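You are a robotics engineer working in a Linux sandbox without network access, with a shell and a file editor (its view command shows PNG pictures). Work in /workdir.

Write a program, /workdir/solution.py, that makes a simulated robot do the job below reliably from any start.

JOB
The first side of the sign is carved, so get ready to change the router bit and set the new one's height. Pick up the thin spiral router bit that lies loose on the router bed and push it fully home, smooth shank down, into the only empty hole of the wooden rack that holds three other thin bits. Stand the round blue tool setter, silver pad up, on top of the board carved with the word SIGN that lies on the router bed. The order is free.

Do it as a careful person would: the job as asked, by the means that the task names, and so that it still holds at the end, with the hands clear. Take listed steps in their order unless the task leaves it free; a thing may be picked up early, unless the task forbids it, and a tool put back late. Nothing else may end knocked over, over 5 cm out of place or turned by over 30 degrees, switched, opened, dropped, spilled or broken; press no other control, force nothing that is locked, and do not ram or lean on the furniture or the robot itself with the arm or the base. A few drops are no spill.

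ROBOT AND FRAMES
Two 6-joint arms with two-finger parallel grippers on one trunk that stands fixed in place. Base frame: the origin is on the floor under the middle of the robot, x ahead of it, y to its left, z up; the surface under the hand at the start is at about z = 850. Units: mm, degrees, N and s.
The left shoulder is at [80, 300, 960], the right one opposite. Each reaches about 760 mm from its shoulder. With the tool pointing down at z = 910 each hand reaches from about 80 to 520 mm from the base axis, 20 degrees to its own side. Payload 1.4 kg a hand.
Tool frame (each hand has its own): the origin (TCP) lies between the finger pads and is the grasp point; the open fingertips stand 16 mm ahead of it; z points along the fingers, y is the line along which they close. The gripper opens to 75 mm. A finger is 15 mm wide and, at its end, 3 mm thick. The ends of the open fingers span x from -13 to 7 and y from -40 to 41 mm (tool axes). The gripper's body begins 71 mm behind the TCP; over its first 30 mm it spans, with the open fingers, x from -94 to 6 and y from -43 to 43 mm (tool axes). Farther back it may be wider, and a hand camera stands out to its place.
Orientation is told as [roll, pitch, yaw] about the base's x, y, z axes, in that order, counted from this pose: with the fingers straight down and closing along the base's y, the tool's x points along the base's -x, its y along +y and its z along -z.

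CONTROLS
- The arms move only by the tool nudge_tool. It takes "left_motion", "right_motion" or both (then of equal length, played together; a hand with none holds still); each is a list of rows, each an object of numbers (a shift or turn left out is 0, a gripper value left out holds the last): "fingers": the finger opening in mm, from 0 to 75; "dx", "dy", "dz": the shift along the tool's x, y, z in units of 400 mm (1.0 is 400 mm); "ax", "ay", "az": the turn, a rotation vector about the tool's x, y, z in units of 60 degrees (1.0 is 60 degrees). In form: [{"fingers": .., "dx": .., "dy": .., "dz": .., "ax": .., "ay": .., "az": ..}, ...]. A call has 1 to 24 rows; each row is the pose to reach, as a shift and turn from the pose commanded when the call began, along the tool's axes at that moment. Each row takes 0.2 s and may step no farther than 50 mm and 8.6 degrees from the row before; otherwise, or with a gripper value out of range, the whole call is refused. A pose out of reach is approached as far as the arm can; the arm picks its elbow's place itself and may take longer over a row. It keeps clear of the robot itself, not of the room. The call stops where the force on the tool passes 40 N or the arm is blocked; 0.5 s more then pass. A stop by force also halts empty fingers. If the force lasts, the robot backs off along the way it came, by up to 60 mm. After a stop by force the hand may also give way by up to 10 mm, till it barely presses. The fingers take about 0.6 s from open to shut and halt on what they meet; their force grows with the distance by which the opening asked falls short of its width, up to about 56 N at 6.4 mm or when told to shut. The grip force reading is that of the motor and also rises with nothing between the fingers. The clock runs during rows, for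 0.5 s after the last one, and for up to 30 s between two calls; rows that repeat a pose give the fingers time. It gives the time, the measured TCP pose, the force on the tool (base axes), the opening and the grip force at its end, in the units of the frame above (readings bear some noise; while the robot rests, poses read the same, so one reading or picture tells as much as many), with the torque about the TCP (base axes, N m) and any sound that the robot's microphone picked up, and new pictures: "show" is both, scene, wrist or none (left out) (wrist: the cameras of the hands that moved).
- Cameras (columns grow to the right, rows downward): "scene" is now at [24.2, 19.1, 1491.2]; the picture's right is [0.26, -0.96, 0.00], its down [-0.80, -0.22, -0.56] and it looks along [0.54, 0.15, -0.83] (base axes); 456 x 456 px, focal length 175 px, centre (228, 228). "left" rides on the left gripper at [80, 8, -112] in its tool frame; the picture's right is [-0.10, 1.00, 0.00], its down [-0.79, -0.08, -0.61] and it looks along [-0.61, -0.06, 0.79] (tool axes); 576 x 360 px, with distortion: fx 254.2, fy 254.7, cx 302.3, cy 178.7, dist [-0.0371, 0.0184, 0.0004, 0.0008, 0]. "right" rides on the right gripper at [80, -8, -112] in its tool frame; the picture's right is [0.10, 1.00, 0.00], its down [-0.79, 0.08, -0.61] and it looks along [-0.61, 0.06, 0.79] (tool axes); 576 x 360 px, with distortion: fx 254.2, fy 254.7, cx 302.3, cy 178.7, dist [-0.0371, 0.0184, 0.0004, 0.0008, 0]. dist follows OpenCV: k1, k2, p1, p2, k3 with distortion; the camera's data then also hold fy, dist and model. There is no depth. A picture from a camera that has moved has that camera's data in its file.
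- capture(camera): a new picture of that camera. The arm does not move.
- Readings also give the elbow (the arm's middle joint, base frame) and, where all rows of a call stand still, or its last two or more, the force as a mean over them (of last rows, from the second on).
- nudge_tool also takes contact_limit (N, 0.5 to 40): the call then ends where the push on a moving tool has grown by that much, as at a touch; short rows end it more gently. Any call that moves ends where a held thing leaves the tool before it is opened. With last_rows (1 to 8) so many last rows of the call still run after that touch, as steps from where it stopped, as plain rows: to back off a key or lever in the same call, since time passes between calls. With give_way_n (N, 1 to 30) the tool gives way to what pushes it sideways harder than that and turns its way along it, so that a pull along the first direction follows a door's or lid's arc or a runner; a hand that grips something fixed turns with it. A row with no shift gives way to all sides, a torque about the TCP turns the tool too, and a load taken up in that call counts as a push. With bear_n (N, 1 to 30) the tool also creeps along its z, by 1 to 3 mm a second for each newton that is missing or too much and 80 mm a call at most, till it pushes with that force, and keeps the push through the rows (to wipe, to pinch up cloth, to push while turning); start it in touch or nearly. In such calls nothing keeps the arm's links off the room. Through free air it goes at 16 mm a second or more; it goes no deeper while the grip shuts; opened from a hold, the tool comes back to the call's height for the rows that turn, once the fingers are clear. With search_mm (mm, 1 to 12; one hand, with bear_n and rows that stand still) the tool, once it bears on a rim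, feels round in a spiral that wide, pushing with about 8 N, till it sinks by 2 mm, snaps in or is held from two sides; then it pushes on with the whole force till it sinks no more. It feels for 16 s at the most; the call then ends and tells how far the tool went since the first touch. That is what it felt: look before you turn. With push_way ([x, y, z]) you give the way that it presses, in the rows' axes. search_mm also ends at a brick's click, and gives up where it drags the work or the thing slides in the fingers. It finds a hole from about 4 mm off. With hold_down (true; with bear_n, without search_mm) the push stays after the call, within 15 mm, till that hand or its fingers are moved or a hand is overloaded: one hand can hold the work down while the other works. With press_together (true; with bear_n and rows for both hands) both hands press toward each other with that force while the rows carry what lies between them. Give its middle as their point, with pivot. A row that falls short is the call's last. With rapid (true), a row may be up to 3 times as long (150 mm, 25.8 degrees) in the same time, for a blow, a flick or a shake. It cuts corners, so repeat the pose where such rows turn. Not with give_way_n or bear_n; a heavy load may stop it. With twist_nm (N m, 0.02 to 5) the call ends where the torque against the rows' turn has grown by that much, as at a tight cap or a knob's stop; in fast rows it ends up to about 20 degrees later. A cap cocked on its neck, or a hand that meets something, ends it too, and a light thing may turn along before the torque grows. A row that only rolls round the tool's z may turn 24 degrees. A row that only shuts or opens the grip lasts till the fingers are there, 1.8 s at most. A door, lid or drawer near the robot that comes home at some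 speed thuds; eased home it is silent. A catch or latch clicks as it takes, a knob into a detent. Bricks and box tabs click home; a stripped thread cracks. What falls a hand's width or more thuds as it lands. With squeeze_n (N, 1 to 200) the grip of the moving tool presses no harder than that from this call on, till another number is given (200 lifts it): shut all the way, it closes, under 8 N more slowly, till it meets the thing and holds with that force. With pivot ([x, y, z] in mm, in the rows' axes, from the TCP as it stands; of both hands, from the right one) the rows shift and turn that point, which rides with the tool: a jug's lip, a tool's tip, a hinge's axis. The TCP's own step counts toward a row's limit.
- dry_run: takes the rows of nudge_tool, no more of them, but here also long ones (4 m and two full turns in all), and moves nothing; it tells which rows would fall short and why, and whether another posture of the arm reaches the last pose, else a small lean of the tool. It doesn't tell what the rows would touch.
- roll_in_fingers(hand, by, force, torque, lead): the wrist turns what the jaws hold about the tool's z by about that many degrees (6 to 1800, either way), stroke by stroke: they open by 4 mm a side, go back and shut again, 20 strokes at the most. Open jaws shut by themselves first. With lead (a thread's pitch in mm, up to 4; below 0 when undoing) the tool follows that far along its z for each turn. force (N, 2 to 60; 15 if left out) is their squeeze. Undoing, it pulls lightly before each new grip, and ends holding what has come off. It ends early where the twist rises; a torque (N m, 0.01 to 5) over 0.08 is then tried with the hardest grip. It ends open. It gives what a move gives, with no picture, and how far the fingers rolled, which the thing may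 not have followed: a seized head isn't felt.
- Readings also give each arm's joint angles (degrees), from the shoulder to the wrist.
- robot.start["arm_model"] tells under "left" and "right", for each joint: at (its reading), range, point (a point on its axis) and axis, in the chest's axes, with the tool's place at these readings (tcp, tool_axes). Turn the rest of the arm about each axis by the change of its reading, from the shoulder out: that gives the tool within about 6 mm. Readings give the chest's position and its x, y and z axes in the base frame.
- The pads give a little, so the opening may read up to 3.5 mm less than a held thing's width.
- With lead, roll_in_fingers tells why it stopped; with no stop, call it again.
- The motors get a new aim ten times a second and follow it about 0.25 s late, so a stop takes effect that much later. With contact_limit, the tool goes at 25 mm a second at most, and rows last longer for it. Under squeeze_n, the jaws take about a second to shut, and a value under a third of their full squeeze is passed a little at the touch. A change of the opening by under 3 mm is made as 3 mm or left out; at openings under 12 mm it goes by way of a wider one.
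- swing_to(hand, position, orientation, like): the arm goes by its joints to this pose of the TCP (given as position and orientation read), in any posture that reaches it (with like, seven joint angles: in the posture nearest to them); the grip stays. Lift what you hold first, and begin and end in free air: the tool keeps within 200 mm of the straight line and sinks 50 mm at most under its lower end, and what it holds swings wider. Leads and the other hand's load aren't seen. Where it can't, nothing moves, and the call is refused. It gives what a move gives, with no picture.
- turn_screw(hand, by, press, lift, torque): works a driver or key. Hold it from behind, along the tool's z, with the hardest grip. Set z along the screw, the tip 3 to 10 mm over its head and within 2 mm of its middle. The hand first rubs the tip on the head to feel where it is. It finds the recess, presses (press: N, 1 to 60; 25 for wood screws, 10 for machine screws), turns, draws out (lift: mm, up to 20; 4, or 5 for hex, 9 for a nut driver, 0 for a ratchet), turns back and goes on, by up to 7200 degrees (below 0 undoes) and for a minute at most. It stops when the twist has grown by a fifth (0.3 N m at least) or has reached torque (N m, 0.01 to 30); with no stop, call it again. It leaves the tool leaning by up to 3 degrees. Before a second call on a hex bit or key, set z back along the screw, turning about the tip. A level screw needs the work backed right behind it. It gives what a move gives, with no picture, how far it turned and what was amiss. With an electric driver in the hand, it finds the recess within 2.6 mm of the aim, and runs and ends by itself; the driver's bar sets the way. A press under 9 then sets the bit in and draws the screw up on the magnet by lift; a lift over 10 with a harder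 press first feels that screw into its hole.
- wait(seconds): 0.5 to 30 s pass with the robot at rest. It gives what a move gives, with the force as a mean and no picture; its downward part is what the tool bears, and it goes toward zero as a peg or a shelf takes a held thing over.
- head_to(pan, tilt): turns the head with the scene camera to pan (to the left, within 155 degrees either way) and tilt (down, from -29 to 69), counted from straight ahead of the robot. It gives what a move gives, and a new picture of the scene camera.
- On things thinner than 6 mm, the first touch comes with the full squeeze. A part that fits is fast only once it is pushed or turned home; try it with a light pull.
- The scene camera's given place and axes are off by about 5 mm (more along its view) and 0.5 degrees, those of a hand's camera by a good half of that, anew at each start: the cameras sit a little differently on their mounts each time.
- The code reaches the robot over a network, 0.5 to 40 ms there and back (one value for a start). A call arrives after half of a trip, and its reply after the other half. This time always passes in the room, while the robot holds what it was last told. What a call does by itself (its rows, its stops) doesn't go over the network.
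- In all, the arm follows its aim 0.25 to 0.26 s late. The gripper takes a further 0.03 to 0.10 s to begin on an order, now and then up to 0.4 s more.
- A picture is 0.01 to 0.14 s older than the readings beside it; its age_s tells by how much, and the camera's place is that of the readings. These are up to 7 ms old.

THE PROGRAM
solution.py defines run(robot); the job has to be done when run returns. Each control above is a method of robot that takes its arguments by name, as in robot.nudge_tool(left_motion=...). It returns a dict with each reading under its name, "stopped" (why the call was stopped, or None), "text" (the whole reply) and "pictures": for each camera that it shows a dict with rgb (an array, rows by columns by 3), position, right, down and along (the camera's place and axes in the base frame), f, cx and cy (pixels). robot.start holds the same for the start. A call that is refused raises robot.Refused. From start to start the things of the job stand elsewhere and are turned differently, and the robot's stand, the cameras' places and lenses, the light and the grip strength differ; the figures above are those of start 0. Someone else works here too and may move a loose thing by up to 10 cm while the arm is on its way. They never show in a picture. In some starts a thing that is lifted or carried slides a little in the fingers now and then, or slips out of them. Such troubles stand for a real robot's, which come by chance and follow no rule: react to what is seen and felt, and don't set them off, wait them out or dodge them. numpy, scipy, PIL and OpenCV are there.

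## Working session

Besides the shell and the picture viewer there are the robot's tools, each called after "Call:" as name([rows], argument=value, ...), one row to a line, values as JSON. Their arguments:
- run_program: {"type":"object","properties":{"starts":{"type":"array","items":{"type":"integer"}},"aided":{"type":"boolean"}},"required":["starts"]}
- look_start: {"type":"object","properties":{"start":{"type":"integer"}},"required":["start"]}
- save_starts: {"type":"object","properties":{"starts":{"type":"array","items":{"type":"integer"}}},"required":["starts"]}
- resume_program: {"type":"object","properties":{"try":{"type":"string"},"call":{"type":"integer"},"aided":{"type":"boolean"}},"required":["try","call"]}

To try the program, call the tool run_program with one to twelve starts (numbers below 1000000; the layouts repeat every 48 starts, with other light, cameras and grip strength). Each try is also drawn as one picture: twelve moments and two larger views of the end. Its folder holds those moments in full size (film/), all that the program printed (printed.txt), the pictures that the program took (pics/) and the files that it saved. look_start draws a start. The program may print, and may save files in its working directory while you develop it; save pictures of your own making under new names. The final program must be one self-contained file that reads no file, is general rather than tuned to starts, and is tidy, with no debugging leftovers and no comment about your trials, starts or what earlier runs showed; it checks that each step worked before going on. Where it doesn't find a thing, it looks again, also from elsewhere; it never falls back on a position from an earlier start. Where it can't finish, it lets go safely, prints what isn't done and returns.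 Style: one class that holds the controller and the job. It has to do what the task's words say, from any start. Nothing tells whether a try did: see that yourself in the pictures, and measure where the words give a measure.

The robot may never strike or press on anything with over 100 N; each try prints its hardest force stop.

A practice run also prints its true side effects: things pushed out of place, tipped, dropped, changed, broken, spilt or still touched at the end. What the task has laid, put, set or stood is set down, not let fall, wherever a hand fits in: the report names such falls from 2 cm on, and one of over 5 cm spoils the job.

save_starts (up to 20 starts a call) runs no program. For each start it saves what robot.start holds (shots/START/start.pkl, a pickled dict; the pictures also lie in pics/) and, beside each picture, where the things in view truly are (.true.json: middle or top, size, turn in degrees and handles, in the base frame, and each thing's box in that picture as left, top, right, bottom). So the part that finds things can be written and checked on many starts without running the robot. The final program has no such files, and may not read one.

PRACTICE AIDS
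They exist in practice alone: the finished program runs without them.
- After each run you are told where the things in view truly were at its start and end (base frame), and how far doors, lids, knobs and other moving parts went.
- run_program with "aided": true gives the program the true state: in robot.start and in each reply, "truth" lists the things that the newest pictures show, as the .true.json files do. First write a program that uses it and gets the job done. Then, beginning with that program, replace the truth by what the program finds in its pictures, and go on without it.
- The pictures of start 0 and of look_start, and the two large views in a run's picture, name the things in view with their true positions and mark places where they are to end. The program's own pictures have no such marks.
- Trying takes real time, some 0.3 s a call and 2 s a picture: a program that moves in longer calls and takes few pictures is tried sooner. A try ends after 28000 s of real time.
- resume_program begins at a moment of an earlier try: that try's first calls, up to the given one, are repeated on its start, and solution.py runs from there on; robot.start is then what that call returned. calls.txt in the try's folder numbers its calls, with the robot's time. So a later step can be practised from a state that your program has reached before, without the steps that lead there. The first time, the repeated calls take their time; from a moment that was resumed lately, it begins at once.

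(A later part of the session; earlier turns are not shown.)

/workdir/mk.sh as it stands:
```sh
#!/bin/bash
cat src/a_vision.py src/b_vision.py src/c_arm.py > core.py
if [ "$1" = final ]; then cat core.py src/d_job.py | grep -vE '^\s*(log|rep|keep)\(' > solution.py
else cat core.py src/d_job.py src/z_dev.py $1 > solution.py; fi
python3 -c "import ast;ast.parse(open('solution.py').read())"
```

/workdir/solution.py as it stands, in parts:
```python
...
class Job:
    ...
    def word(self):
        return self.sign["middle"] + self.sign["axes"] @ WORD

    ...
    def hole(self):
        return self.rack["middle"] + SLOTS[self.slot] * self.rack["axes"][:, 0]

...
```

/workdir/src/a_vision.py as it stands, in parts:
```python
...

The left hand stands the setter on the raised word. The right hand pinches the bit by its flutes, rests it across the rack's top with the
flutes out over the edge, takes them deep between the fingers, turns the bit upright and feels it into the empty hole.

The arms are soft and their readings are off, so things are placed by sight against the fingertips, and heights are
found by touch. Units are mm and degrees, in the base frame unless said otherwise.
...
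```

```bash
cd /workdir; python3 - <<'E'
p='src/a_vision.py'
s=open(p).read()
old='''The left hand stands the setter on the raised word. The right hand pinches the bit by its flutes, rests it across the rack's top with the
flutes out over the edge, takes them deep between the fingers, turns the bit upright and feels it into the empty hole.
'''
new='''The left hand stands the setter on the raised word. The right hand pinches the bit by its flutes, rests it across the
rack's top with the flutes out over the edge, takes them deep between the fingers, turns the bit upright and feels it
into the empty hole.
'''
assert old in s
open(p,'w').write(s.replace(old,new))
E
./mk.sh final; sed -n 1,700p solution.py
```

```text
"""Stands the tool setter on the carved sign and racks the loose spiral router bit.

The left hand stands the setter on the raised word. The right hand pinches the bit by its flutes, rests it across the
rack's top with the flutes out over the edge, takes them deep between the fingers, turns the bit upright and feels it
into the empty hole.

The arms are soft and their readings are off, so things are placed by sight against the fingertips, and heights are
found by touch. Units are mm and degrees, in the base frame unless said otherwise.
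"""
from itertools import product

import cv2
import numpy as np
from scipy.optimize import least_squares
from scipy.spatial.transform import Rotation
from scipy.special import ndtr

UP = np.array([0.0, 0.0, 1.0])

# The things of the job
BED = 850.0  # height of the router bed
SIGN = np.array([221.0, 192.0, 12.0])
WORD = np.array([2.0, -11.0, 0.0])  # the middle of the sign's raised letters, in its axes as it is read
FRAME = np.array([[95.5, 48.0], [95.5, -79.5], [-91.5, -79.5], [-91.5, 48.0]]  # the groove round them, with its arch
                 + [[2 + 75 * np.sin(a), 75 * np.cos(a) - 4] for a in np.linspace(-0.8, 0.8, 9)])
SETTER_RINGS = np.array([[27.0, 0.0], [27.0, 9.0], [21.0, 16.0], [17.0, 20.0]])  # radius and height of its steps
RACK = np.array([122.0, 40.0, 20.0])
SLOTS = np.array([-42.0, -14.0, 14.0, 42.0])  # the holes along the rack
HOLE_RADIUS = 2.0
BIT_LENGTH, BIT_RADIUS = 38.0, 1.6
BIT_OUT = 22.0  # how far a bit that is home stands out of the rack
FLUTE_PITCHES = np.array([4.6, 5.2])
UNSEEN_END = 2.8  # how much too short a bit looks along its axis, at a grazing angle
WIDTHS = {"setter": (40.0, 60.0), "bit": (0.6, 4.5)}  # the openings that tell that a thing is held

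# The robot
TOOL_DOWN = np.diag([-1.0, 1.0, -1.0])
JOINTS = [0, 1, 3, 4, 5, 6]
JOINT_MARGIN = np.array([5.0, 5.0, 19.0, 4.0, 5.0, 5.0])
FINGERTIP = np.array([5.6, 0.0, 16.0])  # in the tool's axes
CAMERA_CORNER = np.array([97.0, 0.0, -99.0])
PARKING = {"left": ([170.0, 470.0, 1000.0], 60.0), "right": ([190.0, -460.0, 1000.0], -55.0)}  # place and heading

# The handling
CLEAR_HEIGHT = BED + 85.0
PICK_LEAN = 38.0  # the tool's lean from straight down as it takes the bit
PINCH_AT = 7.0  # from the bit's fluted end
OVERHANG = 14.0  # of the flutes, as the bit rests across the rack
EASED_GRIP = 15.0  # newtons with which the bit can turn in the fingers
PECKS = 24


def unit(v):
    return np.asarray(v, float) / np.linalg.norm(v)


def turn(vector):
    """Rotation matrix of a rotation vector in degrees."""
    return Rotation.from_rotvec(np.array(vector, float), degrees=True).as_matrix()


def turn_of(matrix):
    return Rotation.from_matrix(matrix).as_rotvec(degrees=True)


def blur(image, sigma):
    return cv2.GaussianBlur(image, (0, 0), sigma)


def make_view(picture):
    """A picture freed of distortion, with its lens K, axes R and place t."""
    K = np.array([[picture["f"], 0, picture["cx"]], [0, picture.get("fy", picture["f"]), picture["cy"]], [0, 0, 1.0]])
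    rgb = np.asarray(picture["rgb"], np.float32)
    if "dist" in picture:
        maps = cv2.initUndistortRectifyMap(K, np.array(picture["dist"], float), None, K, rgb.shape[1::-1], cv2.CV_32FC1)
        rgb = cv2.remap(rgb, *maps, cv2.INTER_CUBIC, borderMode=cv2.BORDER_REPLICATE).clip(0, 255)
    R = Rotation.from_matrix(np.array([picture["right"], picture["down"], picture["along"]], float).T).as_matrix()
    soft = blur(rgb, 1.0)
    chroma = soft[..., 0] - soft[..., 2]
    hue = (soft[..., 1] - soft[..., 2]) / np.maximum(chroma, 1)
    wood = (chroma > 0.3 * soft[..., 0]) & (chroma > 25) & (hue > 0.35)
    wood &= hue < (np.median(hue[wood]) + 0.28 if wood.any() else 0)
    return dict(rgb=rgb, K=K, R=R, t=np.array(picture["position"], float), hue=hue, wood=wood, hidden=np.zeros_like(wood))


def project(view, points):
    p = (np.asarray(points, float) - view["t"]) @ view["R"] @ view["K"].T
    return p[..., :2] / np.maximum(p[..., 2:], 1e-3)


def rays(view, pixels):
    pixels = np.asarray(pixels, float)
    return np.concatenate([pixels, np.ones_like(pixels[..., :1])], -1) @ np.linalg.inv(view["K"]).T @ view["R"].T


def on_level(view, pixels, z):
    d = rays(view, pixels)
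    return view["t"] + d * (z - view["t"][2]) / np.minimum(d[..., 2:], -1e-3)


def plan(view, image, z, centre, half, step, yaw=0.0):
    """The image as seen from above on the level z, and the place of each of its cells."""
    k = np.arange(-half, half + step / 2, step)
    grid = np.stack([*np.meshgrid(k, k), np.zeros((len(k), len(k)))], -1) @ turn(UP * yaw).T + [centre[0], centre[1], z]
    uv = project(view, grid).astype(np.float32)
    return cv2.remap(image.astype(np.float32), uv, None, cv2.INTER_LINEAR), grid


def find_boards(view, size, tint, centre, half, seen=0.6):
    """Boards of this size whose wood is yellower (tint 1) or redder (tint -1) than all round them.

    Gives (contrast, middle of the top, yaw of the long side), the clearest first."""
    if view["wood"].sum() < 500:
        return []
    step, rim = max(2.0, size[1] / 25), 14.0
    weight = cv2.erode((view["wood"] & ~view["hidden"]).astype(np.float32), np.ones((3, 3)))
    value = np.clip(tint * (view["hue"] - np.median(view["hue"][view["wood"]])), -0.1, 0.1) * weight
    layers = np.dstack([value, weight])
    found = []
    for yaw in range(0, 180, 5):
        top, grid = plan(view, layers, BED + 0.75 * size[2], centre, half + size[0] / 2 + 2 * rim, step, yaw)

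        def box(length, width, x, y):
            mean = cv2.blur(top, (int(length / step) | 1, int(width / step) | 1))
            mean = np.roll(mean, (-round(y / step), -round(x / step)), (0, 1))
            return mean[..., 0] / np.maximum(mean[..., 1], 0.05), mean[..., 1]

        inside, share = box(size[0], size[1], 0, 0)
        sides = [box(rim, size[1], s * (size[0] + rim + 8) / 2, 0) for s in (-1, 1)]
        sides += [box(size[0], rim, 0, s * (size[1] + rim + 8) / 2) for s in (-1, 1)]
        steps = np.array([np.where(part > 0.25, inside - outside, 0.0) for outside, part in sides])
        score = (steps.min(0) + steps.mean(0)) / 2 * np.clip((share - seen) / 0.1, 0, 1)
        score[np.linalg.norm(grid[..., :2] - centre[:2], axis=-1) > half] = 0
        peaks = (score == cv2.dilate(score, np.ones((9, 9)))) & (score > 0.008)
        found += [(float(s), np.array([p[0], p[1], BED + size[2]]), float(yaw)) for s, p in zip(score[peaks], grid[peaks])]
    boards = []
    for board in sorted(found, key=lambda b: -b[0]):
        if all(np.linalg.norm(board[1] - other[1]) > 0.6 * size[0] for other in boards):
            boards.append(board)
    return boards


def darkness(view, size=13):
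    """How much darker than the wood round them thin things are, from 0 to 1."""
    level = view["rgb"][..., 0] + view["rgb"][..., 1]
    shape = cv2.getStructuringElement(cv2.MORPH_ELLIPSE, (size, size))
    ground = blur(cv2.morphologyEx(blur(level, 1.0), cv2.MORPH_CLOSE, shape), 1.0)
    return 1 - level / np.maximum(ground, 20)


def segment_distance(points, a, b):
    along = np.clip((points - a) @ (b - a) / max((b - a) @ (b - a), 1e-9), 0, 1)
    return np.linalg.norm(points - a - along[:, None] * (b - a), axis=1)


def explain(columns, values):
    """What is left of the values after the best mix of the columns, and that mix."""
    A = np.array(columns).T
    mix = np.linalg.solve(A.T @ A + 1e-3 * np.eye(A.shape[1]), A.T @ values)
    return values - A @ mix, mix


def fit_board(view, size, middle, axes, slots=(), filled=None):
    """Fits a board's outline to the picture, and the holes at these slots along it with the bits that stand in them.

    middle and axes are a guess of the top's middle and the board's axes; filled tells which holes hold a bit, if that
    is known. Gives the fitted pose, how dark each hole is and how much of a bit stands in each."""
    rgb, K, hidden = view["rgb"], view["K"], view["hidden"]
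    dark = darkness(view)
    chroma = rgb[..., 0] - rgb[..., 2]
    wood = cv2.morphologyEx(view["wood"].astype(np.uint8), cv2.MORPH_CLOSE, np.ones((9, 9)))
    usable = ~hidden & (cv2.erode(wood, np.ones((3, 3))) > 0)
    if usable.sum() < 2000:
        return None
    tint = (rgb[..., 1] - rgb[..., 2] - np.median(view["hue"][usable]) * chroma) / np.median(chroma[usable])
    ring = np.array([[1, 1, 0], [-1, 1, 0], [-1, -1, 0], [1, -1, 0]]) * size / 2
    faces = [ring] + [np.array([p, p - size[2] * UP, q - size[2] * UP, q]) for p, q in zip(ring, np.roll(ring, -1, 0))]
    slots = np.outer(slots, [1, 0, 0])
    pose = lambda x: (middle + x[:3], turn(x[3:]) @ axes)

    def pixels_near(x, outlines, width, mask):
        origin, R = pose(x)
        canvas = np.zeros(mask.shape, np.uint8)
        for outline in outlines:
            line = np.round(project(view, origin + outline @ R.T)).clip(-2000, 2000).astype(np.int32)
            cv2.polylines(canvas, [line], True, 1, int(width))
        v, u = np.nonzero((canvas > 0) & mask)
        return np.column_stack([u, v]).astype(float), (v, u)

    def face_columns(x, uv, shown, sigma):
        origin, R = pose(x)
        ramp = (uv - uv.mean(0)) / 100
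        columns = [np.ones(len(uv)), ramp[:, 0], ramp[:, 1]]
        for face in shown:
            quad = project(view, origin + face @ R.T)
            edge = np.roll(quad, -1, 0) - quad
            normal = np.column_stack([edge[:, 1], -edge[:, 0]]) / (np.linalg.norm(edge, axis=1)[:, None] + 1e-9)
            c = ndtr((uv @ normal.T - (quad * normal).sum(1)) / sigma)
            cover = np.maximum(c[:, 0] + c[:, 2] - 1, 0) * np.maximum(c[:, 1] + c[:, 3] - 1, 0)
            columns += [cover] + ([cover * ramp[:, 0], cover * ramp[:, 1]] if face is ring else [])
        return columns

    def bit_columns(x, uv, sigma, filled):
        origin, R = pose(x)
        eye, d = (view["t"] - origin) @ R, rays(view, uv) @ R
        flat = eye[:2] - d[:, :2] * eye[2] / np.minimum(d[:, 2:], -1e-3)
        soft = sigma * np.linalg.norm(eye) / K[0, 0]
        cover = lambda r, radius: ndtr((radius - r) / soft) - ndtr((-radius - r) / soft)
        columns = [np.ones(len(uv))]
        for slot, has_bit in zip(slots[:, :2], filled):
            lower = cover(np.linalg.norm(flat - slot, axis=1), HOLE_RADIUS)
            columns.append(lower)
            for height in (7, 14, 20) if has_bit else ():
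                end = eye[:2] + (slot - eye[:2]) * eye[2] / (eye[2] - height)
                upper = np.maximum(cover(segment_distance(flat, slot, end), 1.5), lower)
                columns.append(upper - lower)
                lower = upper
        return columns

    x, mix, every = np.zeros(6), np.zeros((0, 4)), [True] * len(slots)
    holds = every if filled is None else filled
    for sigma in (5.0, 2.5, 2.0, 1.1, 1.1):
        origin, R = pose(x)
        with_bits = len(slots) > 0 and sigma <= 2
        shown = [f for f in faces if np.cross(f[1] - f[0], f[2] - f[1]) @ ((view["t"] - origin) @ R - f[0]) > 0]
        extra = np.sqrt(max(sigma ** 2 - 1.0, 0.2))
        share = np.maximum(blur(usable.astype(np.float32), extra), 1e-3)
        edge_uv, edge_at = pixels_near(x, shown, 4 * sigma + 6, usable)
        stems = [np.array([s, s + UP * BIT_OUT * has_bit]) for s, has_bit in zip(slots, holds)]
        stem_uv, stem_at = pixels_near(x, stems, 4 * sigma + 10, ~hidden)
        if len(edge_uv) < 300 or len(stem_uv) < 15 * len(slots):
            return None
        thin = max(1, int(sigma))
        edge_uv, edge_value = edge_uv[::thin], (blur(tint * usable, extra) / share)[edge_at][::thin]
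        stem_value = blur(dark, extra)[stem_at]
        crease_uv, crease_at = pixels_near(x, [face[[0, 3]] for face in shown if face is not ring], 3 * sigma + 4, usable)
        light = blur(rgb[..., 0], extra)[crease_at] / np.median(rgb[..., 0][usable])

        def misfit(x):
            parts = [explain(face_columns(x, edge_uv, shown, sigma), edge_value)[0] / 0.03]
            if with_bits:
                parts.append(explain(bit_columns(x, stem_uv, sigma, holds), stem_value)[0] / 0.12)
            if with_bits and len(light) > 50:
                parts.append(explain(face_columns(x, crease_uv, shown, sigma), light)[0] / 0.1)
            return np.concatenate(parts + [x[2:5] / ([6.0, 3.0, 3.0] if sigma <= 2 else [2.0, 0.7, 0.7])])

        x = least_squares(lambda y: misfit(y - 100), x + 100, diff_step=2e-4, max_nfev=12, xtol=1e-4).x - 100
        if with_bits:
            probe_uv, probe_at = pixels_near(x, [np.array([s, s + UP * BIT_OUT]) for s in slots], 14, ~hidden)
            if len(probe_uv) < 60:
                return None
            mix = explain(bit_columns(x, probe_uv, sigma, every), blur(dark, extra)[probe_at])[1][1:].reshape(-1, 4)
            if filled is None:
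                holds = list(mix[:, 1:3].mean(1) > 0.2)
    origin, R = pose(x)
    contrast = explain(face_columns(x, edge_uv, shown, sigma), edge_value)[1][3]
    return dict(middle=origin, axes=R, holes=mix[:, 0], stems=mix[:, 1:3].mean(1), tint=contrast)


def as_board(middle, yaw):
    return dict(middle=middle, axes=turn(UP * yaw))


def levelling(board):
    """The turn that takes the error of the arm's readings out of a view, told from a board that lies level."""
    return turn(np.degrees(np.cross(board["axes"][:, 2], UP)))


def find_wedge(view, guess, top, left, right):
    """How well a finger's dark wedge matches near this pixel, and the pixel of its tip.

    top is half the width of the tip, and left and right are the slopes of its sides."""
    v, u = np.mgrid[-8:(27 if left == right else 13), -20:21]
    wedge = ndtr((top + left * v + u) / 0.9) * ndtr((top + right * v - u) / 0.9) * ndtr(v / 0.9)
    u0, v0 = np.round(guess).astype(int) - [20 + 16, 8 + 16]
    light = view["rgb"][v0:v0 + len(v) + 32, u0:u0 + 73, 0]
    match = cv2.matchTemplate(np.ascontiguousarray(light), -wedge.astype(np.float32), cv2.TM_CCOEFF_NORMED)
    _, score, _, at = cv2.minMaxLoc(cv2.resize(match, None, fx=5, fy=5, interpolation=cv2.INTER_CUBIC))
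    return score, (np.array(at) - 2) / 5 + [u0 + 20, v0 + 8]


def range_fingertips(view, tips):
    """How well the open fingers' tips are seen near these places, and how far their middle is from the camera."""
    left, right = project(view, tips)
    scores, pixels = zip(find_wedge(view, left, 2.2, 0.78, 0.22), find_wedge(view, right, 2.2, 0.22, 0.78))
    sights = rays(view, pixels)
    depths = np.linalg.lstsq((sights * [[-1], [1]]).T, tips[1] - tips[0], rcond=None)[0]
    return min(scores), np.linalg.norm(depths @ sights) / 2


def hand_mask(shape, tip, slope, opening):
    """The part of a hand camera's picture that the gripper covers; slope is that of the line along which it closes."""
    w = opening
    finger = np.array([[0.88 * w - 4, -3], [0.93 * w + 6, -3], [1.05 * w + 15, 24], [1.6 * w + 74, 96], [1.8 * w + 86, 122],
                       [1.8 * w + 86, 260], [0.8 * w - 4, 260]])
    body = np.array([[-125, 116], [125, 116], [190, 160], [190, 260], [-190, 260], [-190, 160]], float)
< truncated lines 297-422 >
...p.ones((11, 11))) > cv2.dilate(blob, np.ones((7, 7)))
        bed = rim & view["wood"] & ~view["hidden"]
        if len(pixels) < 15 or blob[[1, -2]].any() or blob[:, [1, -2]].any() or bed.sum() < 0.7 * rim.sum():
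            continue
        if abs(view["hue"][bed].mean() - np.median(view["hue"][view["wood"]])) > 0.032:
            continue
        middle = pixels.mean(0)
        axes = np.linalg.svd(pixels - middle, full_matrices=False)[2]
        along, width = (pixels - middle) @ axes[0], 3.5 * ((pixels - middle) @ axes[1]).std()
        sight = unit(rays(view, middle))
        expected = 2 * BIT_RADIUS * view["K"][0, 0] * max(-sight[2], 0.05) / (view["t"][2] - z)
        trim = 0.5 * expected * np.hypot(*sight[:2]) * abs(axes[0, 1]) - 0.3
        ends = on_level(view, middle + np.outer([along.min() + trim, along.max() - trim], axes[0]), z + BIT_RADIUS)
        length = np.linalg.norm(ends[1] - ends[0])
        clear = strength * np.exp(-((length - BIT_LENGTH) * -sight[2] / 11) ** 2)
        if clear > 0.25 and 24 < length < 58 and width < 1.25 * expected + 2.2 and expected > 1.8 and sight[2] < -0.2:
            found.append((clear, ends))
    return [ends for _, ends in sorted(found, key=lambda f: -f[0])]


def flutes_first(view, ends, length=BIT_LENGTH):
    """Above zero if the bit between these ends ripples at the flutes' pitch toward the first, else below zero."""
    a, b = project(view, ends)
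    along, ripple = np.arange(0, 14.1, 0.25), []
    across = np.arange(-5, 5.1, 0.5)[:, None, None] * unit(b - a)[::-1] * [1, -1]
    trend = np.vander(along, 3)
    waves = np.hanning(len(along) + 16)[8:-8, None] * np.exp(2j * np.pi * along[:, None] / FLUTE_PITCHES)
    for start in (1.5, length - 15.5):
        uv = project(view, ends[0] + np.outer(start + along, ends[1] - ends[0]) / length) + across
        strip = cv2.remap(view["rgb"], uv.astype(np.float32), None, cv2.INTER_CUBIC)
        matt = strip[..., 0] - np.maximum(strip[..., 2] - np.median(strip[[0, -1], :, 2]), 0)
        ripple.append(np.linalg.norm((matt - matt @ trend @ np.linalg.pinv(trend)) @ waves))
    return float(np.log(ripple[0] / ripple[1]))


def trace_rod(view, a, b, spread, slant):
    """Finds a dark rod that lies about on the line from pixel a to pixel b: the pixels of its two ends, or None."""
    layers = blur(view["rgb"] @ np.float32([[1, 1], [1, 0], [0, -1]]), 0.7)
    way, steps = unit(b - a), np.arange(0, np.linalg.norm(b - a), 0.5)
    side = np.array([-way[1], way[0]])
    best = (2.0, None)
    for offset, slope in product(np.arange(-spread, spread + 0.1), np.arange(-slant, slant + 0.01, 0.03)):
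        line = a + np.outer(steps, way) + np.outer(offset + slope * (steps - steps.mean()), side)
        cuts = (line + np.array([-6, 0, 6])[:, None, None] * side).astype(np.float32)
        left, rod, right = cv2.remap(layers, cuts, None, cv2.INTER_LINEAR)
        ridge = ([1.0, 0.9] - 2 * rod / np.maximum(left + right, [40, 20])).max(1)
        total = np.cumsum(np.minimum(ridge, 0.35) + 0.1 * ridge - 0.25)
        gain = total - np.minimum.accumulate(total)
        end = int(np.argmax(gain))
        if gain[end] > best[0]:
            best = (gain[end], line[[np.argmin(total[:end + 1]), end]])
    return best[1]


def fit_end(view, end, toward, radius):
    """The pixel of the middle of a steel rod's end, to a part of a pixel, from where its outline about ends."""
    back = unit(toward - end)
    guess = end + radius * back
    uv = np.round(guess) + np.mgrid[-12:13, -12:13].reshape(2, -1).T
    uv = uv[segment_distance(uv, guess - back, guess + 5 * back) < radius + 3.5]
    pixels = view["rgb"][uv[:, 1].astype(int), uv[:, 0].astype(int)]
    chroma = (pixels[:, 0] - pixels[:, 2]) / np.percentile(pixels[:, 0] - pixels[:, 2], 80)
    ramp = (uv - guess) / 10

    def misfit(x):
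        away = segment_distance(uv, guess + x[:2], guess + x[:2] + 20 * back + x[2] * back[::-1] * [1, -1])
        rod = ndtr((radius - away) / abs(x[3])) - ndtr((-radius - away) / abs(x[3]))
        left_over = explain([np.ones(len(uv)), ramp[:, 0], ramp[:, 1], rod], chroma)[0]
        return np.r_[left_over, [0.02, 0.02, 0.05, 0.2] * (x - [0, 0, 0, 1])]

    return guess + least_squares(lambda y: misfit(y - 100), [100, 100, 100, 101.0], diff_step=2e-4, max_nfev=30).x[:2] - 100


def gauge_bit(view, ends, touch):
    """The ends of the bit that lies about here, with the fingertips on the bed astride it, or None.

    The camera looks along the bit at a low angle, so the bit's length tells how the camera is truly pitched."""
    ends = np.column_stack([ends[:, :2], [touch[2]] * 2])
    a, b = project(view, ends)
    pixels = trace_rod(view, a - 12 * unit(b - a), b + 12 * unit(b - a), 22, 0.27)
    if pixels is None or not 0.65 < np.linalg.norm(pixels[1] - pixels[0]) / (np.linalg.norm(b - a) + 5) < 1.35:
        return None
    radii = BIT_RADIUS * view["K"][0, 0] / ((ends - view["t"]) @ view["R"][:, 2])
    pixels = [fit_end(view, pixels[0], pixels[1], radii[0]), fit_end(view, pixels[1], pixels[0], radii[1])]
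    side, best = unit(np.cross(touch - view["t"], UP)), (np.inf, None)
    for pitch in np.arange(-10, 10.01, 0.1):
        tipped = turn(side * pitch)
        pitched = dict(view, R=tipped @ view["R"], t=touch + tipped @ (view["t"] - touch))
        found = on_level(pitched, pixels, touch[2] + BIT_RADIUS)
        miss = np.hypot((np.linalg.norm(found[1] - found[0]) - BIT_LENGTH) / 2, pitch / 5)
        if miss < best[0]:
            best = (miss, touch + (found - touch) @ tipped)
    return best[1] if best[0] < 3 else None


def sideways_to_bit(view, ends):
    """The level shift across the line of sight that brings these ends onto a bit that lies near them the same way."""
    side = unit(np.cross(ends.mean(0) - view["t"], UP))
    for found in find_bits(view, BED):
        off, parallel = (found - ends).mean(0), abs(unit(found[1] - found[0]) @ unit(ends[1] - ends[0])) > 0.9
        if parallel and abs(off @ side) < 30 and np.linalg.norm(off) < 60:
            return side * (off @ side)
    return np.zeros(3)


def find_resting_bit(view, edge, across, up):
    """The ends of the bit that lies across a board from this point of its top's edge, told from its far end, or None."""
    edge = edge + BIT_RADIUS * up
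    a, b = project(view, [edge + 3 * across, edge + BIT_LENGTH * across])
    pixels = trace_rod(view, a, b, 8, 0.27)
    if pixels is None:
        return None
    radius = BIT_RADIUS * view["K"][0, 0] / ((edge + 25 * across - view["t"]) @ view["R"][:, 2])
    sight = rays(view, fit_end(view, pixels[1], pixels[1] + a - b, radius))
    end = view["t"] + sight * ((edge - view["t"]) @ up) / (sight @ up) + UNSEEN_END * across
    return np.array([end - BIT_LENGTH * across, end]) if 17 < (end - edge) @ across < 38 else None


def tool_axes(heading, lean, roll=0.0):
    """The tool leaning toward a heading, with its camera behind and below (roll 0) or on top (roll 180)."""
    return Rotation.from_euler("ZYZ", [heading, -lean, roll], degrees=True).as_matrix() @ TOOL_DOWN


def level(heading):
    return np.array([np.cos(np.radians(heading)), np.sin(np.radians(heading)), 0.0])


def heading_of(v):
    return float(np.degrees(np.arctan2(v[1], v[0])))


def lean_of(held):
    """The lean of the tool at which a rod with these ends, in the tool's axes, lies level."""
    return float(np.degrees(np.arctan2(held[1, 2] - held[0, 2], held[0, 0] - held[1, 0])))


def arm_model(start, hand):
    m, chest = start["arm_model"][hand], np.array(start["chest position"], float)
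    pick = lambda key: np.array(m[key], float)[JOINTS]
    return dict(at=pick("at"), low=pick("range")[:, 0] + JOINT_MARGIN, high=pick("range")[:, 1] - JOINT_MARGIN.clip(0, 5),
                point=pick("point") + chest, axis=np.array([unit(a) for a in pick("axis")]), tcp=np.array(m["tcp"]) + chest,
                R=Rotation.from_matrix(np.array(m["tool_axes"]).T).as_matrix())


def forward(arm, q):
    """Place and axes of the tool at these joint angles, and its Jacobian."""
    R, t, points, axes = np.eye(3), np.zeros(3), [], []
    for point, axis, r in zip(arm["point"], arm["axis"], turn(arm["axis"] * (q - arm["at"])[:, None])):
        points.append(R @ point + t)
        axes.append(R @ axis)
        t, R = t + R @ (point - r @ point), R @ r
    p = R @ arm["tcp"] + t
    return p, R @ arm["R"], np.vstack([np.cross(axes, p - np.array(points)).T, 200 * np.array(axes).T])


def inverse(arm, p, R, q=None):
    """Joint angles that bring the tool to this pose, or None."""
    q = np.array(arm["at"] if q is None else q, float)
    for _ in range(40):
        at, axes, J = forward(arm, q)
        error = np.r_[p - at, 200 * np.radians(turn_of(R @ axes.T))]
        if np.linalg.norm(error) < 0.2:
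            return q
        step = np.degrees(np.linalg.solve(J.T @ J + 100 * np.eye(6), J.T @ error))
        q = np.clip(q + step * min(1, 25 / np.abs(step).max()), arm["low"], arm["high"])
    return None


class Job:
    """The controller and the job. A step that doesn't work out raises RuntimeError, and the job is taken up anew."""

    def __init__(self, robot):
        self.robot, self.now = robot, robot.start
        self.arms = {hand: arm_model(robot.start, hand) for hand in PARKING}
        self.holding, self.jerk = dict.fromkeys(PARKING), 0.0
        self.tip_pixels, self.tip_ranges = {hand: [] for hand in PARKING}, {hand: [] for hand in PARKING}
        self.edge = self.sign = self.setter_place = self.setter_lean = None
        self.rack = self.slot = self.bit_place = None
        self.rack_slid = False

    # Moving

    def pose(self, hand):
        R = Rotation.from_euler("xyz", self.now[hand + "_orientation"], degrees=True).as_matrix() @ TOOL_DOWN
        return np.array(self.now[hand + "_position"], float), R

    def point(self, hand, about=FINGERTIP):
        p, R = self.pose(hand)
        return p + R @ about

    def width(self, hand):
        return self.now[hand + "_grip_width"]

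    def holds(self, hand):
        """Whether the opening is that of the thing which the hand has taken."""
        thing = self.holding[hand]
        return thing is not None and WIDTHS[thing][0] < self.width(hand) < WIDTHS[thing][1]

    def follow(self, hand, poses, fingers=None, **options):
        """Takes the tool through poses that lie a row apart."""
        p0, R0 = self.pose(hand)
        for first in range(0, len(poses), 24):
            rows = []
            for p, R in poses[first:first + 24]:
                values = np.r_[R0.T @ (p - p0) / 400, turn_of(R0.T @ R) / 60]
                rows.append(dict(zip(("dx", "dy", "dz", "ax", "ay", "az"), map(float, values))))
                if fingers is not None:
                    rows[-1]["fingers"] = float(fingers)
            self.now = self.robot.nudge_tool(**{hand + "_motion": rows}, **options)
            if self.now["stopped"]:
                raise RuntimeError("the %s arm stopped: %s" % (hand, self.now["stopped"]))
            if self.holding[hand] and not self.holds(hand):
                raise RuntimeError("the %s is not in the fingers" % self.holding[hand])
            p0, R0 = p, R

    def shift(self, hand, by, rotate=(0, 0, 0), about=FINGERTIP, pace=20.0):
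        """Moves a point of the tool in a straight line and turns the tool about it."""
        p, R = self.pose(hand)
        by, rotate = np.array(by, float), np.array(rotate, float)
        count = int(max(1, np.ceil(np.linalg.norm(by) / pace), np.ceil(np.linalg.norm(rotate) / min(6, pace))))
        poses = []
        for part in np.arange(1, count + 1) / count:
            axes = turn(rotate * part) @ R
            poses.append((p + R @ about + by * part - axes @ about, axes))
        self.follow(hand, poses)

    def steer(self, hand, place, R, about=FINGERTIP, pace=20.0):
        self.shift(hand, place - self.point(hand, about), turn_of(R @ self.pose(hand)[1].T), about, pace)

    def reach(self, hand, place, R):
        """Joint angles that bring the fingertip to this place, or None."""
        return inverse(self.arms[hand], place - R @ FINGERTIP, R)

    def spare(self, hand, place, R):
        """How far the joints are from their ends with the fingertip at this place."""
        arm, joints = self.arms[hand], self.reach(hand, place, R)
        return -np.inf if joints is None else min((joints - arm["low"]).min(), (arm["high"] - joints).min())

    def above(self, hand, place, R, height):
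        """The place at this height from which the fingertip comes down: straight over it, else as steeply as it can."""
        rise, inward = max(0.0, height - place[2]), -level(self.facing(hand, place))
        places = [place + rise * (UP + slope * inward) for slope in (0.0, 0.25, 0.5, 1.0)]
        return next((over for over in places if self.reach(hand, over, R) is not None), places[-1])

    def rise(self, hand, height=CLEAR_HEIGHT):
        here, R = self.point(hand), self.pose(hand)[1]
        if here[2] < height - 12:
            self.shift(hand, self.above(hand, here, R, height + 6) - here)

    def travel(self, hand, place, R, height=CLEAR_HEIGHT):
        """Rises to this height, goes by the joints without dipping under it, and comes down to the place."""
        self.rise(hand, height)
        arm, goal = self.arms[hand], self.reach(hand, self.above(hand, place, R, height), R)
        if goal is None:
            raise RuntimeError("a place is out of the %s hand's reach" % hand)
        joints = np.array(self.now[hand + "_joint angles"], float)[JOINTS]
        (p0, R0), (model_p, model_R) = self.pose(hand), forward(arm, joints)[:2]
        floor, way = min(height, self.point(hand)[2]), []
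        for part in np.linspace(0, 1, 121):
            p, axes = forward(arm, joints + (goal - joints) * part)[:2]
            p, axes = p + (p0 - model_p) * (1 - part), turn(turn_of(R0 @ model_R.T) * (1 - part)) @ axes
            way.append((p + UP * max(0.0, floor - (p + axes @ FINGERTIP)[2]), axes))
        poses, last = [], way[0]
        for here, ahead in zip(way[1:], way[2:] + [None]):
            if (ahead is None or np.linalg.norm(ahead[0] - last[0]) > 30
                    or np.linalg.norm(turn_of(ahead[1] @ last[1].T)) > 7.5):
                poses.append(here)
                last = here
        self.follow(hand, poses)
        self.steer(hand, place, R)

    def press(self, hand, way, limit, line, about=FINGERTIP, step=3.0, lag=9.0, least=0.0):
        """Moves along a line in small steps until the soft arm falls behind by lag, as it does at a touch.

        The joints' friction lets the arm through in jerks, so it may fall behind by two of those without a touch, and
        by more before it gets going. Over the first part of the way (least) it pushes on against three times the lag."""
        start, trail = self.point(hand, about), [0.0]
        while True:
            off = line - self.point(hand, about)
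```

```bash
cd /workdir; sed -n 330,660p solution.py
```

```text
    """The pose of the yellow board near this place that is most like the sign, and how much of its frame shows; or None."""
    found = find_boards(view, SIGN, 1, near, 140, seen=0.35)[:1]
    signs = [as_board(middle, yaw + quarter) for _, middle, yaw in found for quarter in (0, 90)]
    for _ in range(2):
        signs = list(filter(None, (fit_board(view, SIGN, sign["middle"], sign["axes"]) for sign in signs)))
    signs = [dict(sign, axes=sign["axes"] @ turn(UP * half)) for sign in signs if sign["tint"] > 0.02 for half in (0, 180)]
    signs = [dict(sign, frame=frame_share(view, sign)) for sign in signs]
    return max(signs, key=lambda sign: sign["frame"], default=None)


def blueness(view):
    soft = blur(view["rgb"], 0.8)
    return (soft[..., 2] - soft[..., 0]) / (soft[..., 2] + soft[..., 0] + 10)


def find_blue_spots(view, centre, half):
    """Places on the bed with something dark and bluish of about the setter's size and wood round it, the likeliest first."""
    top, grid = plan(view, np.dstack([blueness(view), view["wood"], view["rgb"][..., 0] + 1]), BED + 12, centre, half, 4.0)
    radius = 4.0 * np.hypot(*np.mgrid[-14:15, -14:15])
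    mean = lambda part: cv2.filter2D(top, -1, part / part.sum())
    inside, round_it = mean(radius < 22), mean((radius > 42) & (radius < 56))
    dark = np.clip(1.2 - inside[..., 2] / np.maximum(round_it[..., 2], 1), 0.2, 1)
    score = (inside - round_it)[..., 0] * dark * np.clip(2 * round_it[..., 1] - 0.6, 0, 1) * (inside[..., 1] < 0.65)
    peaks = (score == cv2.dilate(score, np.ones((15, 15)))) & (score > 0.04)
    return list(grid[peaks][np.argsort(-score[peaks])] - 12 * UP)


def fit_setter(view, foot, leaning):
    """Fits the setter's outline to where the wood's colour ends: its foot, its axes, and the share that fits."""
    shape = np.array([level(a) * radius + UP * z for a in range(0, 360, 6) for radius, z in SETTER_RINGS])
    layers = np.dstack([blur(view["rgb"][..., 0] - view["rgb"][..., 2], 0.7), view["hidden"]]).astype(np.float32)
    axes = lambda x: turn([x[3], x[4], 0] if leaning else np.zeros(3))
    pixels = lambda x, points: project(view, x[:3] + points @ axes(x).T)
    x = np.r_[foot, 0, 0]
    for span in (14, 10, 7, 5, 4, 3):
        rim = shape[cv2.convexHull(pixels(x, shape).astype(np.float32), returnPoints=False)[:, 0]]
        uv = pixels(x, rim)
        along = np.roll(uv, -1, 0) - np.roll(uv, 1, 0)
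        out = along[:, ::-1] * [1, -1] / np.linalg.norm(along, axis=1)[:, None]
        steps = np.arange(-span - 1, span + 1.1, 0.25)
        cuts = cv2.remap(layers, (uv[:, None] + out[:, None] * steps[:, None]).astype(np.float32), None, cv2.INTER_LINEAR)
        rise = (cuts[:, 8:, 0] - cuts[:, :-8, 0]) * (cuts[:, 8:, 1] == 0)
        clear = rise.max(1) > max(5.0, 0.4 * np.median(rise.max(1)))
        if clear.sum() < 20:
            return foot, np.eye(3), 0.0
        edge = uv + out * steps[4 + rise.argmax(1), None]
        misfit = lambda x: np.r_[((pixels(x, rim) - edge) * out).sum(1)[clear], 0.1 * (x[2] - BED), 0.1 * x[3:]]
        x = least_squares(misfit, x, loss="cauchy", f_scale=span / 4).x
    return x[:3], axes(x), float((np.abs(misfit(x)[:-3]) < 1.2).sum() / len(rim))


def find_setter(view, least_fit=0.55):
    """The middle of the foot of a blue disc of the setter's shape, level or leaning, with its grey pad up; or None."""
    blue = blueness(view)
    bluish = cv2.morphologyEx(((blue > -0.03) & ~view["hidden"]).astype(np.uint8), cv2.MORPH_CLOSE, np.ones((5, 5)))
    count, labels, stats, _ = cv2.connectedComponentsWithStats(cv2.morphologyEx(bluish, cv2.MORPH_OPEN, np.ones((3, 3))))
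    best = (least_fit, None)
    for i, leaning in product(range(1, count), (False, True)):
        middle = stats[i, :2] + stats[i, 2:4] / 2
        guess = on_level(view, middle, BED + 9) - 9 * UP
        size = stats[i, 2:4].max() / (2 * SETTER_RINGS[0, 0] * view["K"][0, 0] / np.linalg.norm(guess - view["t"]))
        if stats[i, 4] < 100 or not 0.55 < size < 1.8:
            continue
        tint = np.percentile(blue[labels == i], 80)
        foot, axes, fit = fit_setter(view, guess, leaning) if tint > 0.06 else (None, None, 0.0)
        fit -= 0.08 * leaning
        if fit > best[0] and abs(foot[2] - BED) < 45 and axes[2, 2] > 0.85:
            pad = project(view, [foot + axes @ (8 * level(a) + SETTER_RINGS[-1, 1] * UP) for a in range(0, 360, 30)])
            if np.median(cv2.remap(blue, pad[None].astype(np.float32), None, cv2.INTER_LINEAR)) < tint - 0.05:
                best = (fit, foot)
    return best[1]


def steel(view, size):
    """Like darkness, but also high where a thin thing glints."""
    chroma = blur(view["rgb"][..., 0] - view["rgb"][..., 2], 0.6)
    shape = cv2.getStructuringElement(cv2.MORPH_ELLIPSE, (size, size))
    ground = blur(cv2.morphologyEx(blur(chroma, 1.0), cv2.MORPH_CLOSE, shape), 1.0)
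    return np.maximum(darkness(view, size), 0.9 - chroma / np.maximum(ground, 10))


def find_bits(view, z):
    """Thin steel rods of the bit's size that lie alone on the level z, the clearest first: (one end, other end)."""
    mark = blur(steel(view, 15), 0.7)
    count, labels, stats, _ = cv2.connectedComponentsWithStats(((mark > 0.2) & ~view["hidden"]).astype(np.uint8))
    found = []
    for i in range(1, count):
        if not 20 <= stats[i, 4] <= 1200:
            continue
        blob = (labels == i).astype(np.uint8)
        strength = np.percentile(mark[blob > 0], 85)
        pixels = np.argwhere((blob > 0) & (mark > 0.5 * strength))[:, ::-1]
        rim = cv2.dilate(blob, np.ones((11, 11))) > cv2.dilate(blob, np.ones((7, 7)))
        bed = rim & view["wood"] & ~view["hidden"]
        if len(pixels) < 15 or blob[[1, -2]].any() or blob[:, [1, -2]].any() or bed.sum() < 0.7 * rim.sum():
            continue
        if abs(view["hue"][bed].mean() - np.median(view["hue"][view["wood"]])) > 0.032:
            continue
        middle = pixels.mean(0)
        axes = np.linalg.svd(pixels - middle, full_matrices=False)[2]
        along, width = (pixels - middle) @ axes[0], 3.5 * ((pixels - middle) @ axes[1]).std()
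        sight = unit(rays(view, middle))
        expected = 2 * BIT_RADIUS * view["K"][0, 0] * max(-sight[2], 0.05) / (view["t"][2] - z)
        trim = 0.5 * expected * np.hypot(*sight[:2]) * abs(axes[0, 1]) - 0.3
        ends = on_level(view, middle + np.outer([along.min() + trim, along.max() - trim], axes[0]), z + BIT_RADIUS)
        length = np.linalg.norm(ends[1] - ends[0])
        clear = strength * np.exp(-((length - BIT_LENGTH) * -sight[2] / 11) ** 2)
        if clear > 0.25 and 24 < length < 58 and width < 1.25 * expected + 2.2 and expected > 1.8 and sight[2] < -0.2:
            found.append((clear, ends))
    return [ends for _, ends in sorted(found, key=lambda f: -f[0])]


def flutes_first(view, ends, length=BIT_LENGTH):
    """Above zero if the bit between these ends ripples at the flutes' pitch toward the first, else below zero."""
    a, b = project(view, ends)
    along, ripple = np.arange(0, 14.1, 0.25), []
    across = np.arange(-5, 5.1, 0.5)[:, None, None] * unit(b - a)[::-1] * [1, -1]
    trend = np.vander(along, 3)
    waves = np.hanning(len(along) + 16)[8:-8, None] * np.exp(2j * np.pi * along[:, None] / FLUTE_PITCHES)
    for start in (1.5, length - 15.5):
        uv = project(view, ends[0] + np.outer(start + along, ends[1] - ends[0]) / length) + across
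        strip = cv2.remap(view["rgb"], uv.astype(np.float32), None, cv2.INTER_CUBIC)
        matt = strip[..., 0] - np.maximum(strip[..., 2] - np.median(strip[[0, -1], :, 2]), 0)
        ripple.append(np.linalg.norm((matt - matt @ trend @ np.linalg.pinv(trend)) @ waves))
    return float(np.log(ripple[0] / ripple[1]))


def trace_rod(view, a, b, spread, slant):
    """Finds a dark rod that lies about on the line from pixel a to pixel b: the pixels of its two ends, or None."""
    layers = blur(view["rgb"] @ np.float32([[1, 1], [1, 0], [0, -1]]), 0.7)
    way, steps = unit(b - a), np.arange(0, np.linalg.norm(b - a), 0.5)
    side = np.array([-way[1], way[0]])
    best = (2.0, None)
    for offset, slope in product(np.arange(-spread, spread + 0.1), np.arange(-slant, slant + 0.01, 0.03)):
        line = a + np.outer(steps, way) + np.outer(offset + slope * (steps - steps.mean()), side)
        cuts = (line + np.array([-6, 0, 6])[:, None, None] * side).astype(np.float32)
        left, rod, right = cv2.remap(layers, cuts, None, cv2.INTER_LINEAR)
        ridge = ([1.0, 0.9] - 2 * rod / np.maximum(left + right, [40, 20])).max(1)
        total = np.cumsum(np.minimum(ridge, 0.35) + 0.1 * ridge - 0.25)
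        gain = total - np.minimum.accumulate(total)
        end = int(np.argmax(gain))
        if gain[end] > best[0]:
            best = (gain[end], line[[np.argmin(total[:end + 1]), end]])
    return best[1]


def fit_end(view, end, toward, radius):
    """The pixel of the middle of a steel rod's end, to a part of a pixel, from where its outline about ends."""
    back = unit(toward - end)
    guess = end + radius * back
    uv = np.round(guess) + np.mgrid[-12:13, -12:13].reshape(2, -1).T
    uv = uv[segment_distance(uv, guess - back, guess + 5 * back) < radius + 3.5]
    pixels = view["rgb"][uv[:, 1].astype(int), uv[:, 0].astype(int)]
    chroma = (pixels[:, 0] - pixels[:, 2]) / np.percentile(pixels[:, 0] - pixels[:, 2], 80)
    ramp = (uv - guess) / 10

    def misfit(x):
        away = segment_distance(uv, guess + x[:2], guess + x[:2] + 20 * back + x[2] * back[::-1] * [1, -1])
        rod = ndtr((radius - away) / abs(x[3])) - ndtr((-radius - away) / abs(x[3]))
        left_over = explain([np.ones(len(uv)), ramp[:, 0], ramp[:, 1], rod], chroma)[0]
        return np.r_[left_over, [0.02, 0.02, 0.05, 0.2] * (x - [0, 0, 0, 1])]

    return guess + least_squares(lambda y: misfit(y - 100), [100, 100, 100, 101.0], diff_step=2e-4, max_nfev=30).x[:2] - 100


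def gauge_bit(view, ends, touch):
    """The ends of the bit that lies about here, with the fingertips on the bed astride it, or None.

    The camera looks along the bit at a low angle, so the bit's length tells how the camera is truly pitched."""
    ends = np.column_stack([ends[:, :2], [touch[2]] * 2])
    a, b = project(view, ends)
    pixels = trace_rod(view, a - 12 * unit(b - a), b + 12 * unit(b - a), 22, 0.27)
    if pixels is None or not 0.65 < np.linalg.norm(pixels[1] - pixels[0]) / (np.linalg.norm(b - a) + 5) < 1.35:
        return None
    radii = BIT_RADIUS * view["K"][0, 0] / ((ends - view["t"]) @ view["R"][:, 2])
    pixels = [fit_end(view, pixels[0], pixels[1], radii[0]), fit_end(view, pixels[1], pixels[0], radii[1])]
    side, best = unit(np.cross(touch - view["t"], UP)), (np.inf, None)
    for pitch in np.arange(-10, 10.01, 0.1):
        tipped = turn(side * pitch)
        pitched = dict(view, R=tipped @ view["R"], t=touch + tipped @ (view["t"] - touch))
        found = on_level(pitched, pixels, touch[2] + BIT_RADIUS)
        miss = np.hypot((np.linalg.norm(found[1] - found[0]) - BIT_LENGTH) / 2, pitch / 5)
        if miss < best[0]:
            best = (miss, touch + (found - touch) @ tipped)
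    return best[1] if best[0] < 3 else None


def sideways_to_bit(view, ends):
    """The level shift across the line of sight that brings these ends onto a bit that lies near them the same way."""
    side = unit(np.cross(ends.mean(0) - view["t"], UP))
    for found in find_bits(view, BED):
        off, parallel = (found - ends).mean(0), abs(unit(found[1] - found[0]) @ unit(ends[1] - ends[0])) > 0.9
        if parallel and abs(off @ side) < 30 and np.linalg.norm(off) < 60:
            return side * (off @ side)
    return np.zeros(3)


def find_resting_bit(view, edge, across, up):
    """The ends of the bit that lies across a board from this point of its top's edge, told from its far end, or None."""
    edge = edge + BIT_RADIUS * up
    a, b = project(view, [edge + 3 * across, edge + BIT_LENGTH * across])
    pixels = trace_rod(view, a, b, 8, 0.27)
    if pixels is None:
        return None
    radius = BIT_RADIUS * view["K"][0, 0] / ((edge + 25 * across - view["t"]) @ view["R"][:, 2])
    sight = rays(view, fit_end(view, pixels[1], pixels[1] + a - b, radius))
    end = view["t"] + sight * ((edge - view["t"]) @ up) / (sight @ up) + UNSEEN_END * across
    return np.array([end - BIT_LENGTH * across, end]) if 17 < (end - edge) @ across < 38 else None


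def tool_axes(heading, lean, roll=0.0):
    """The tool leaning toward a heading, with its camera behind and below (roll 0) or on top (roll 180)."""
    return Rotation.from_euler("ZYZ", [heading, -lean, roll], degrees=True).as_matrix() @ TOOL_DOWN


def level(heading):
    return np.array([np.cos(np.radians(heading)), np.sin(np.radians(heading)), 0.0])


def heading_of(v):
    return float(np.degrees(np.arctan2(v[1], v[0])))


def lean_of(held):
    """The lean of the tool at which a rod with these ends, in the tool's axes, lies level."""
    return float(np.degrees(np.arctan2(held[1, 2] - held[0, 2], held[0, 0] - held[1, 0])))


def arm_model(start, hand):
    m, chest = start["arm_model"][hand], np.array(start["chest position"], float)
    pick = lambda key: np.array(m[key], float)[JOINTS]
    return dict(at=pick("at"), low=pick("range")[:, 0] + JOINT_MARGIN, high=pick("range")[:, 1] - JOINT_MARGIN.clip(0, 5),
                point=pick("point") + chest, axis=np.array([unit(a) for a in pick("axis")]), tcp=np.array(m["tcp"]) + chest,
                R=Rotation.from_matrix(np.array(m["tool_axes"]).T).as_matrix())


def forward(arm, q):
    """Place and axes of the tool at these joint angles, and its Jacobian."""
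    R, t, points, axes = np.eye(3), np.zeros(3), [], []
    for point, axis, r in zip(arm["point"], arm["axis"], turn(arm["axis"] * (q - arm["at"])[:, None])):
        points.append(R @ point + t)
        axes.append(R @ axis)
        t, R = t + R @ (point - r @ point), R @ r
    p = R @ arm["tcp"] + t
    return p, R @ arm["R"], np.vstack([np.cross(axes, p - np.array(points)).T, 200 * np.array(axes).T])


def inverse(arm, p, R, q=None):
    """Joint angles that bring the tool to this pose, or None."""
    q = np.array(arm["at"] if q is None else q, float)
    for _ in range(40):
        at, axes, J = forward(arm, q)
        error = np.r_[p - at, 200 * np.radians(turn_of(R @ axes.T))]
        if np.linalg.norm(error) < 0.2:
            return q
        step = np.degrees(np.linalg.solve(J.T @ J + 100 * np.eye(6), J.T @ error))
        q = np.clip(q + step * min(1, 25 / np.abs(step).max()), arm["low"], arm["high"])
    return None


class Job:
    """The controller and the job. A step that doesn't work out raises RuntimeError, and the job is taken up anew."""

    def __init__(self, robot):
        self.robot, self.now = robot, robot.start
        self.arms = {hand: arm_model(robot.start, hand) for hand in PARKING}
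        self.holding, self.jerk = dict.fromkeys(PARKING), 0.0
        self.tip_pixels, self.tip_ranges = {hand: [] for hand in PARKING}, {hand: [] for hand in PARKING}
        self.edge = self.sign = self.setter_place = self.setter_lean = None
        self.rack = self.slot = self.bit_place = None
        self.rack_slid = False

    # Moving

    def pose(self, hand):
        R = Rotation.from_euler("xyz", self.now[hand + "_orientation"], degrees=True).as_matrix() @ TOOL_DOWN
        return np.array(self.now[hand + "_position"], float), R

    def point(self, hand, about=FINGERTIP):
        p, R = self.pose(hand)
        return p + R @ about

    def width(self, hand):
        return self.now[hand + "_grip_width"]

    def holds(self, hand):
        """Whether the opening is that of the thing which the hand has taken."""
        thing = self.holding[hand]
        return thing is not None and WIDTHS[thing][0] < self.width(hand) < WIDTHS[thing][1]

    def follow(self, hand, poses, fingers=None, **options):
        """Takes the tool through poses that lie a row apart."""
        p0, R0 = self.pose(hand)
        for first in range(0, len(poses), 24):
            rows = []
            for p, R in poses[first:first + 24]:
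                values = np.r_[R0.T @ (p - p0) / 400, turn_of(R0.T @ R) / 60]
                rows.append(dict(zip(("dx", "dy", "dz", "ax", "ay", "az"), map(float, values))))
                if fingers is not None:
                    rows[-1]["fingers"] = float(fingers)
            self.now = self.robot.nudge_tool(**{hand + "_motion": rows}, **options)
            if self.now["stopped"]:
                raise RuntimeError("the %s arm stopped: %s" % (hand, self.now["stopped"]))
            if self.holding[hand] and not self.holds(hand):
                raise RuntimeError("the %s is not in the fingers" % self.holding[hand])
            p0, R0 = p, R

    def shift(self, hand, by, rotate=(0, 0, 0), about=FINGERTIP, pace=20.0):
        """Moves a point of the tool in a straight line and turns the tool about it."""
        p, R = self.pose(hand)
        by, rotate = np.array(by, float), np.array(rotate, float)
        count = int(max(1, np.ceil(np.linalg.norm(by) / pace), np.ceil(np.linalg.norm(rotate) / min(6, pace))))
        poses = []
        for part in np.arange(1, count + 1) / count:
            axes = turn(rotate * part) @ R
            poses.append((p + R @ about + by * part - axes @ about, axes))
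        self.follow(hand, poses)

    def steer(self, hand, place, R, about=FINGERTIP, pace=20.0):
        self.shift(hand, place - self.point(hand, about), turn_of(R @ self.pose(hand)[1].T), about, pace)

    def reach(self, hand, place, R):
        """Joint angles that bring the fingertip to this place, or None."""
        return inverse(self.arms[hand], place - R @ FINGERTIP, R)

    def spare(self, hand, place, R):
        """How far the joints are from their ends with the fingertip at this place."""
        arm, joints = self.arms[hand], self.reach(hand, place, R)
        return -np.inf if joints is None else min((joints - arm["low"]).min(), (arm["high"] - joints).min())

    def above(self, hand, place, R, height):
```

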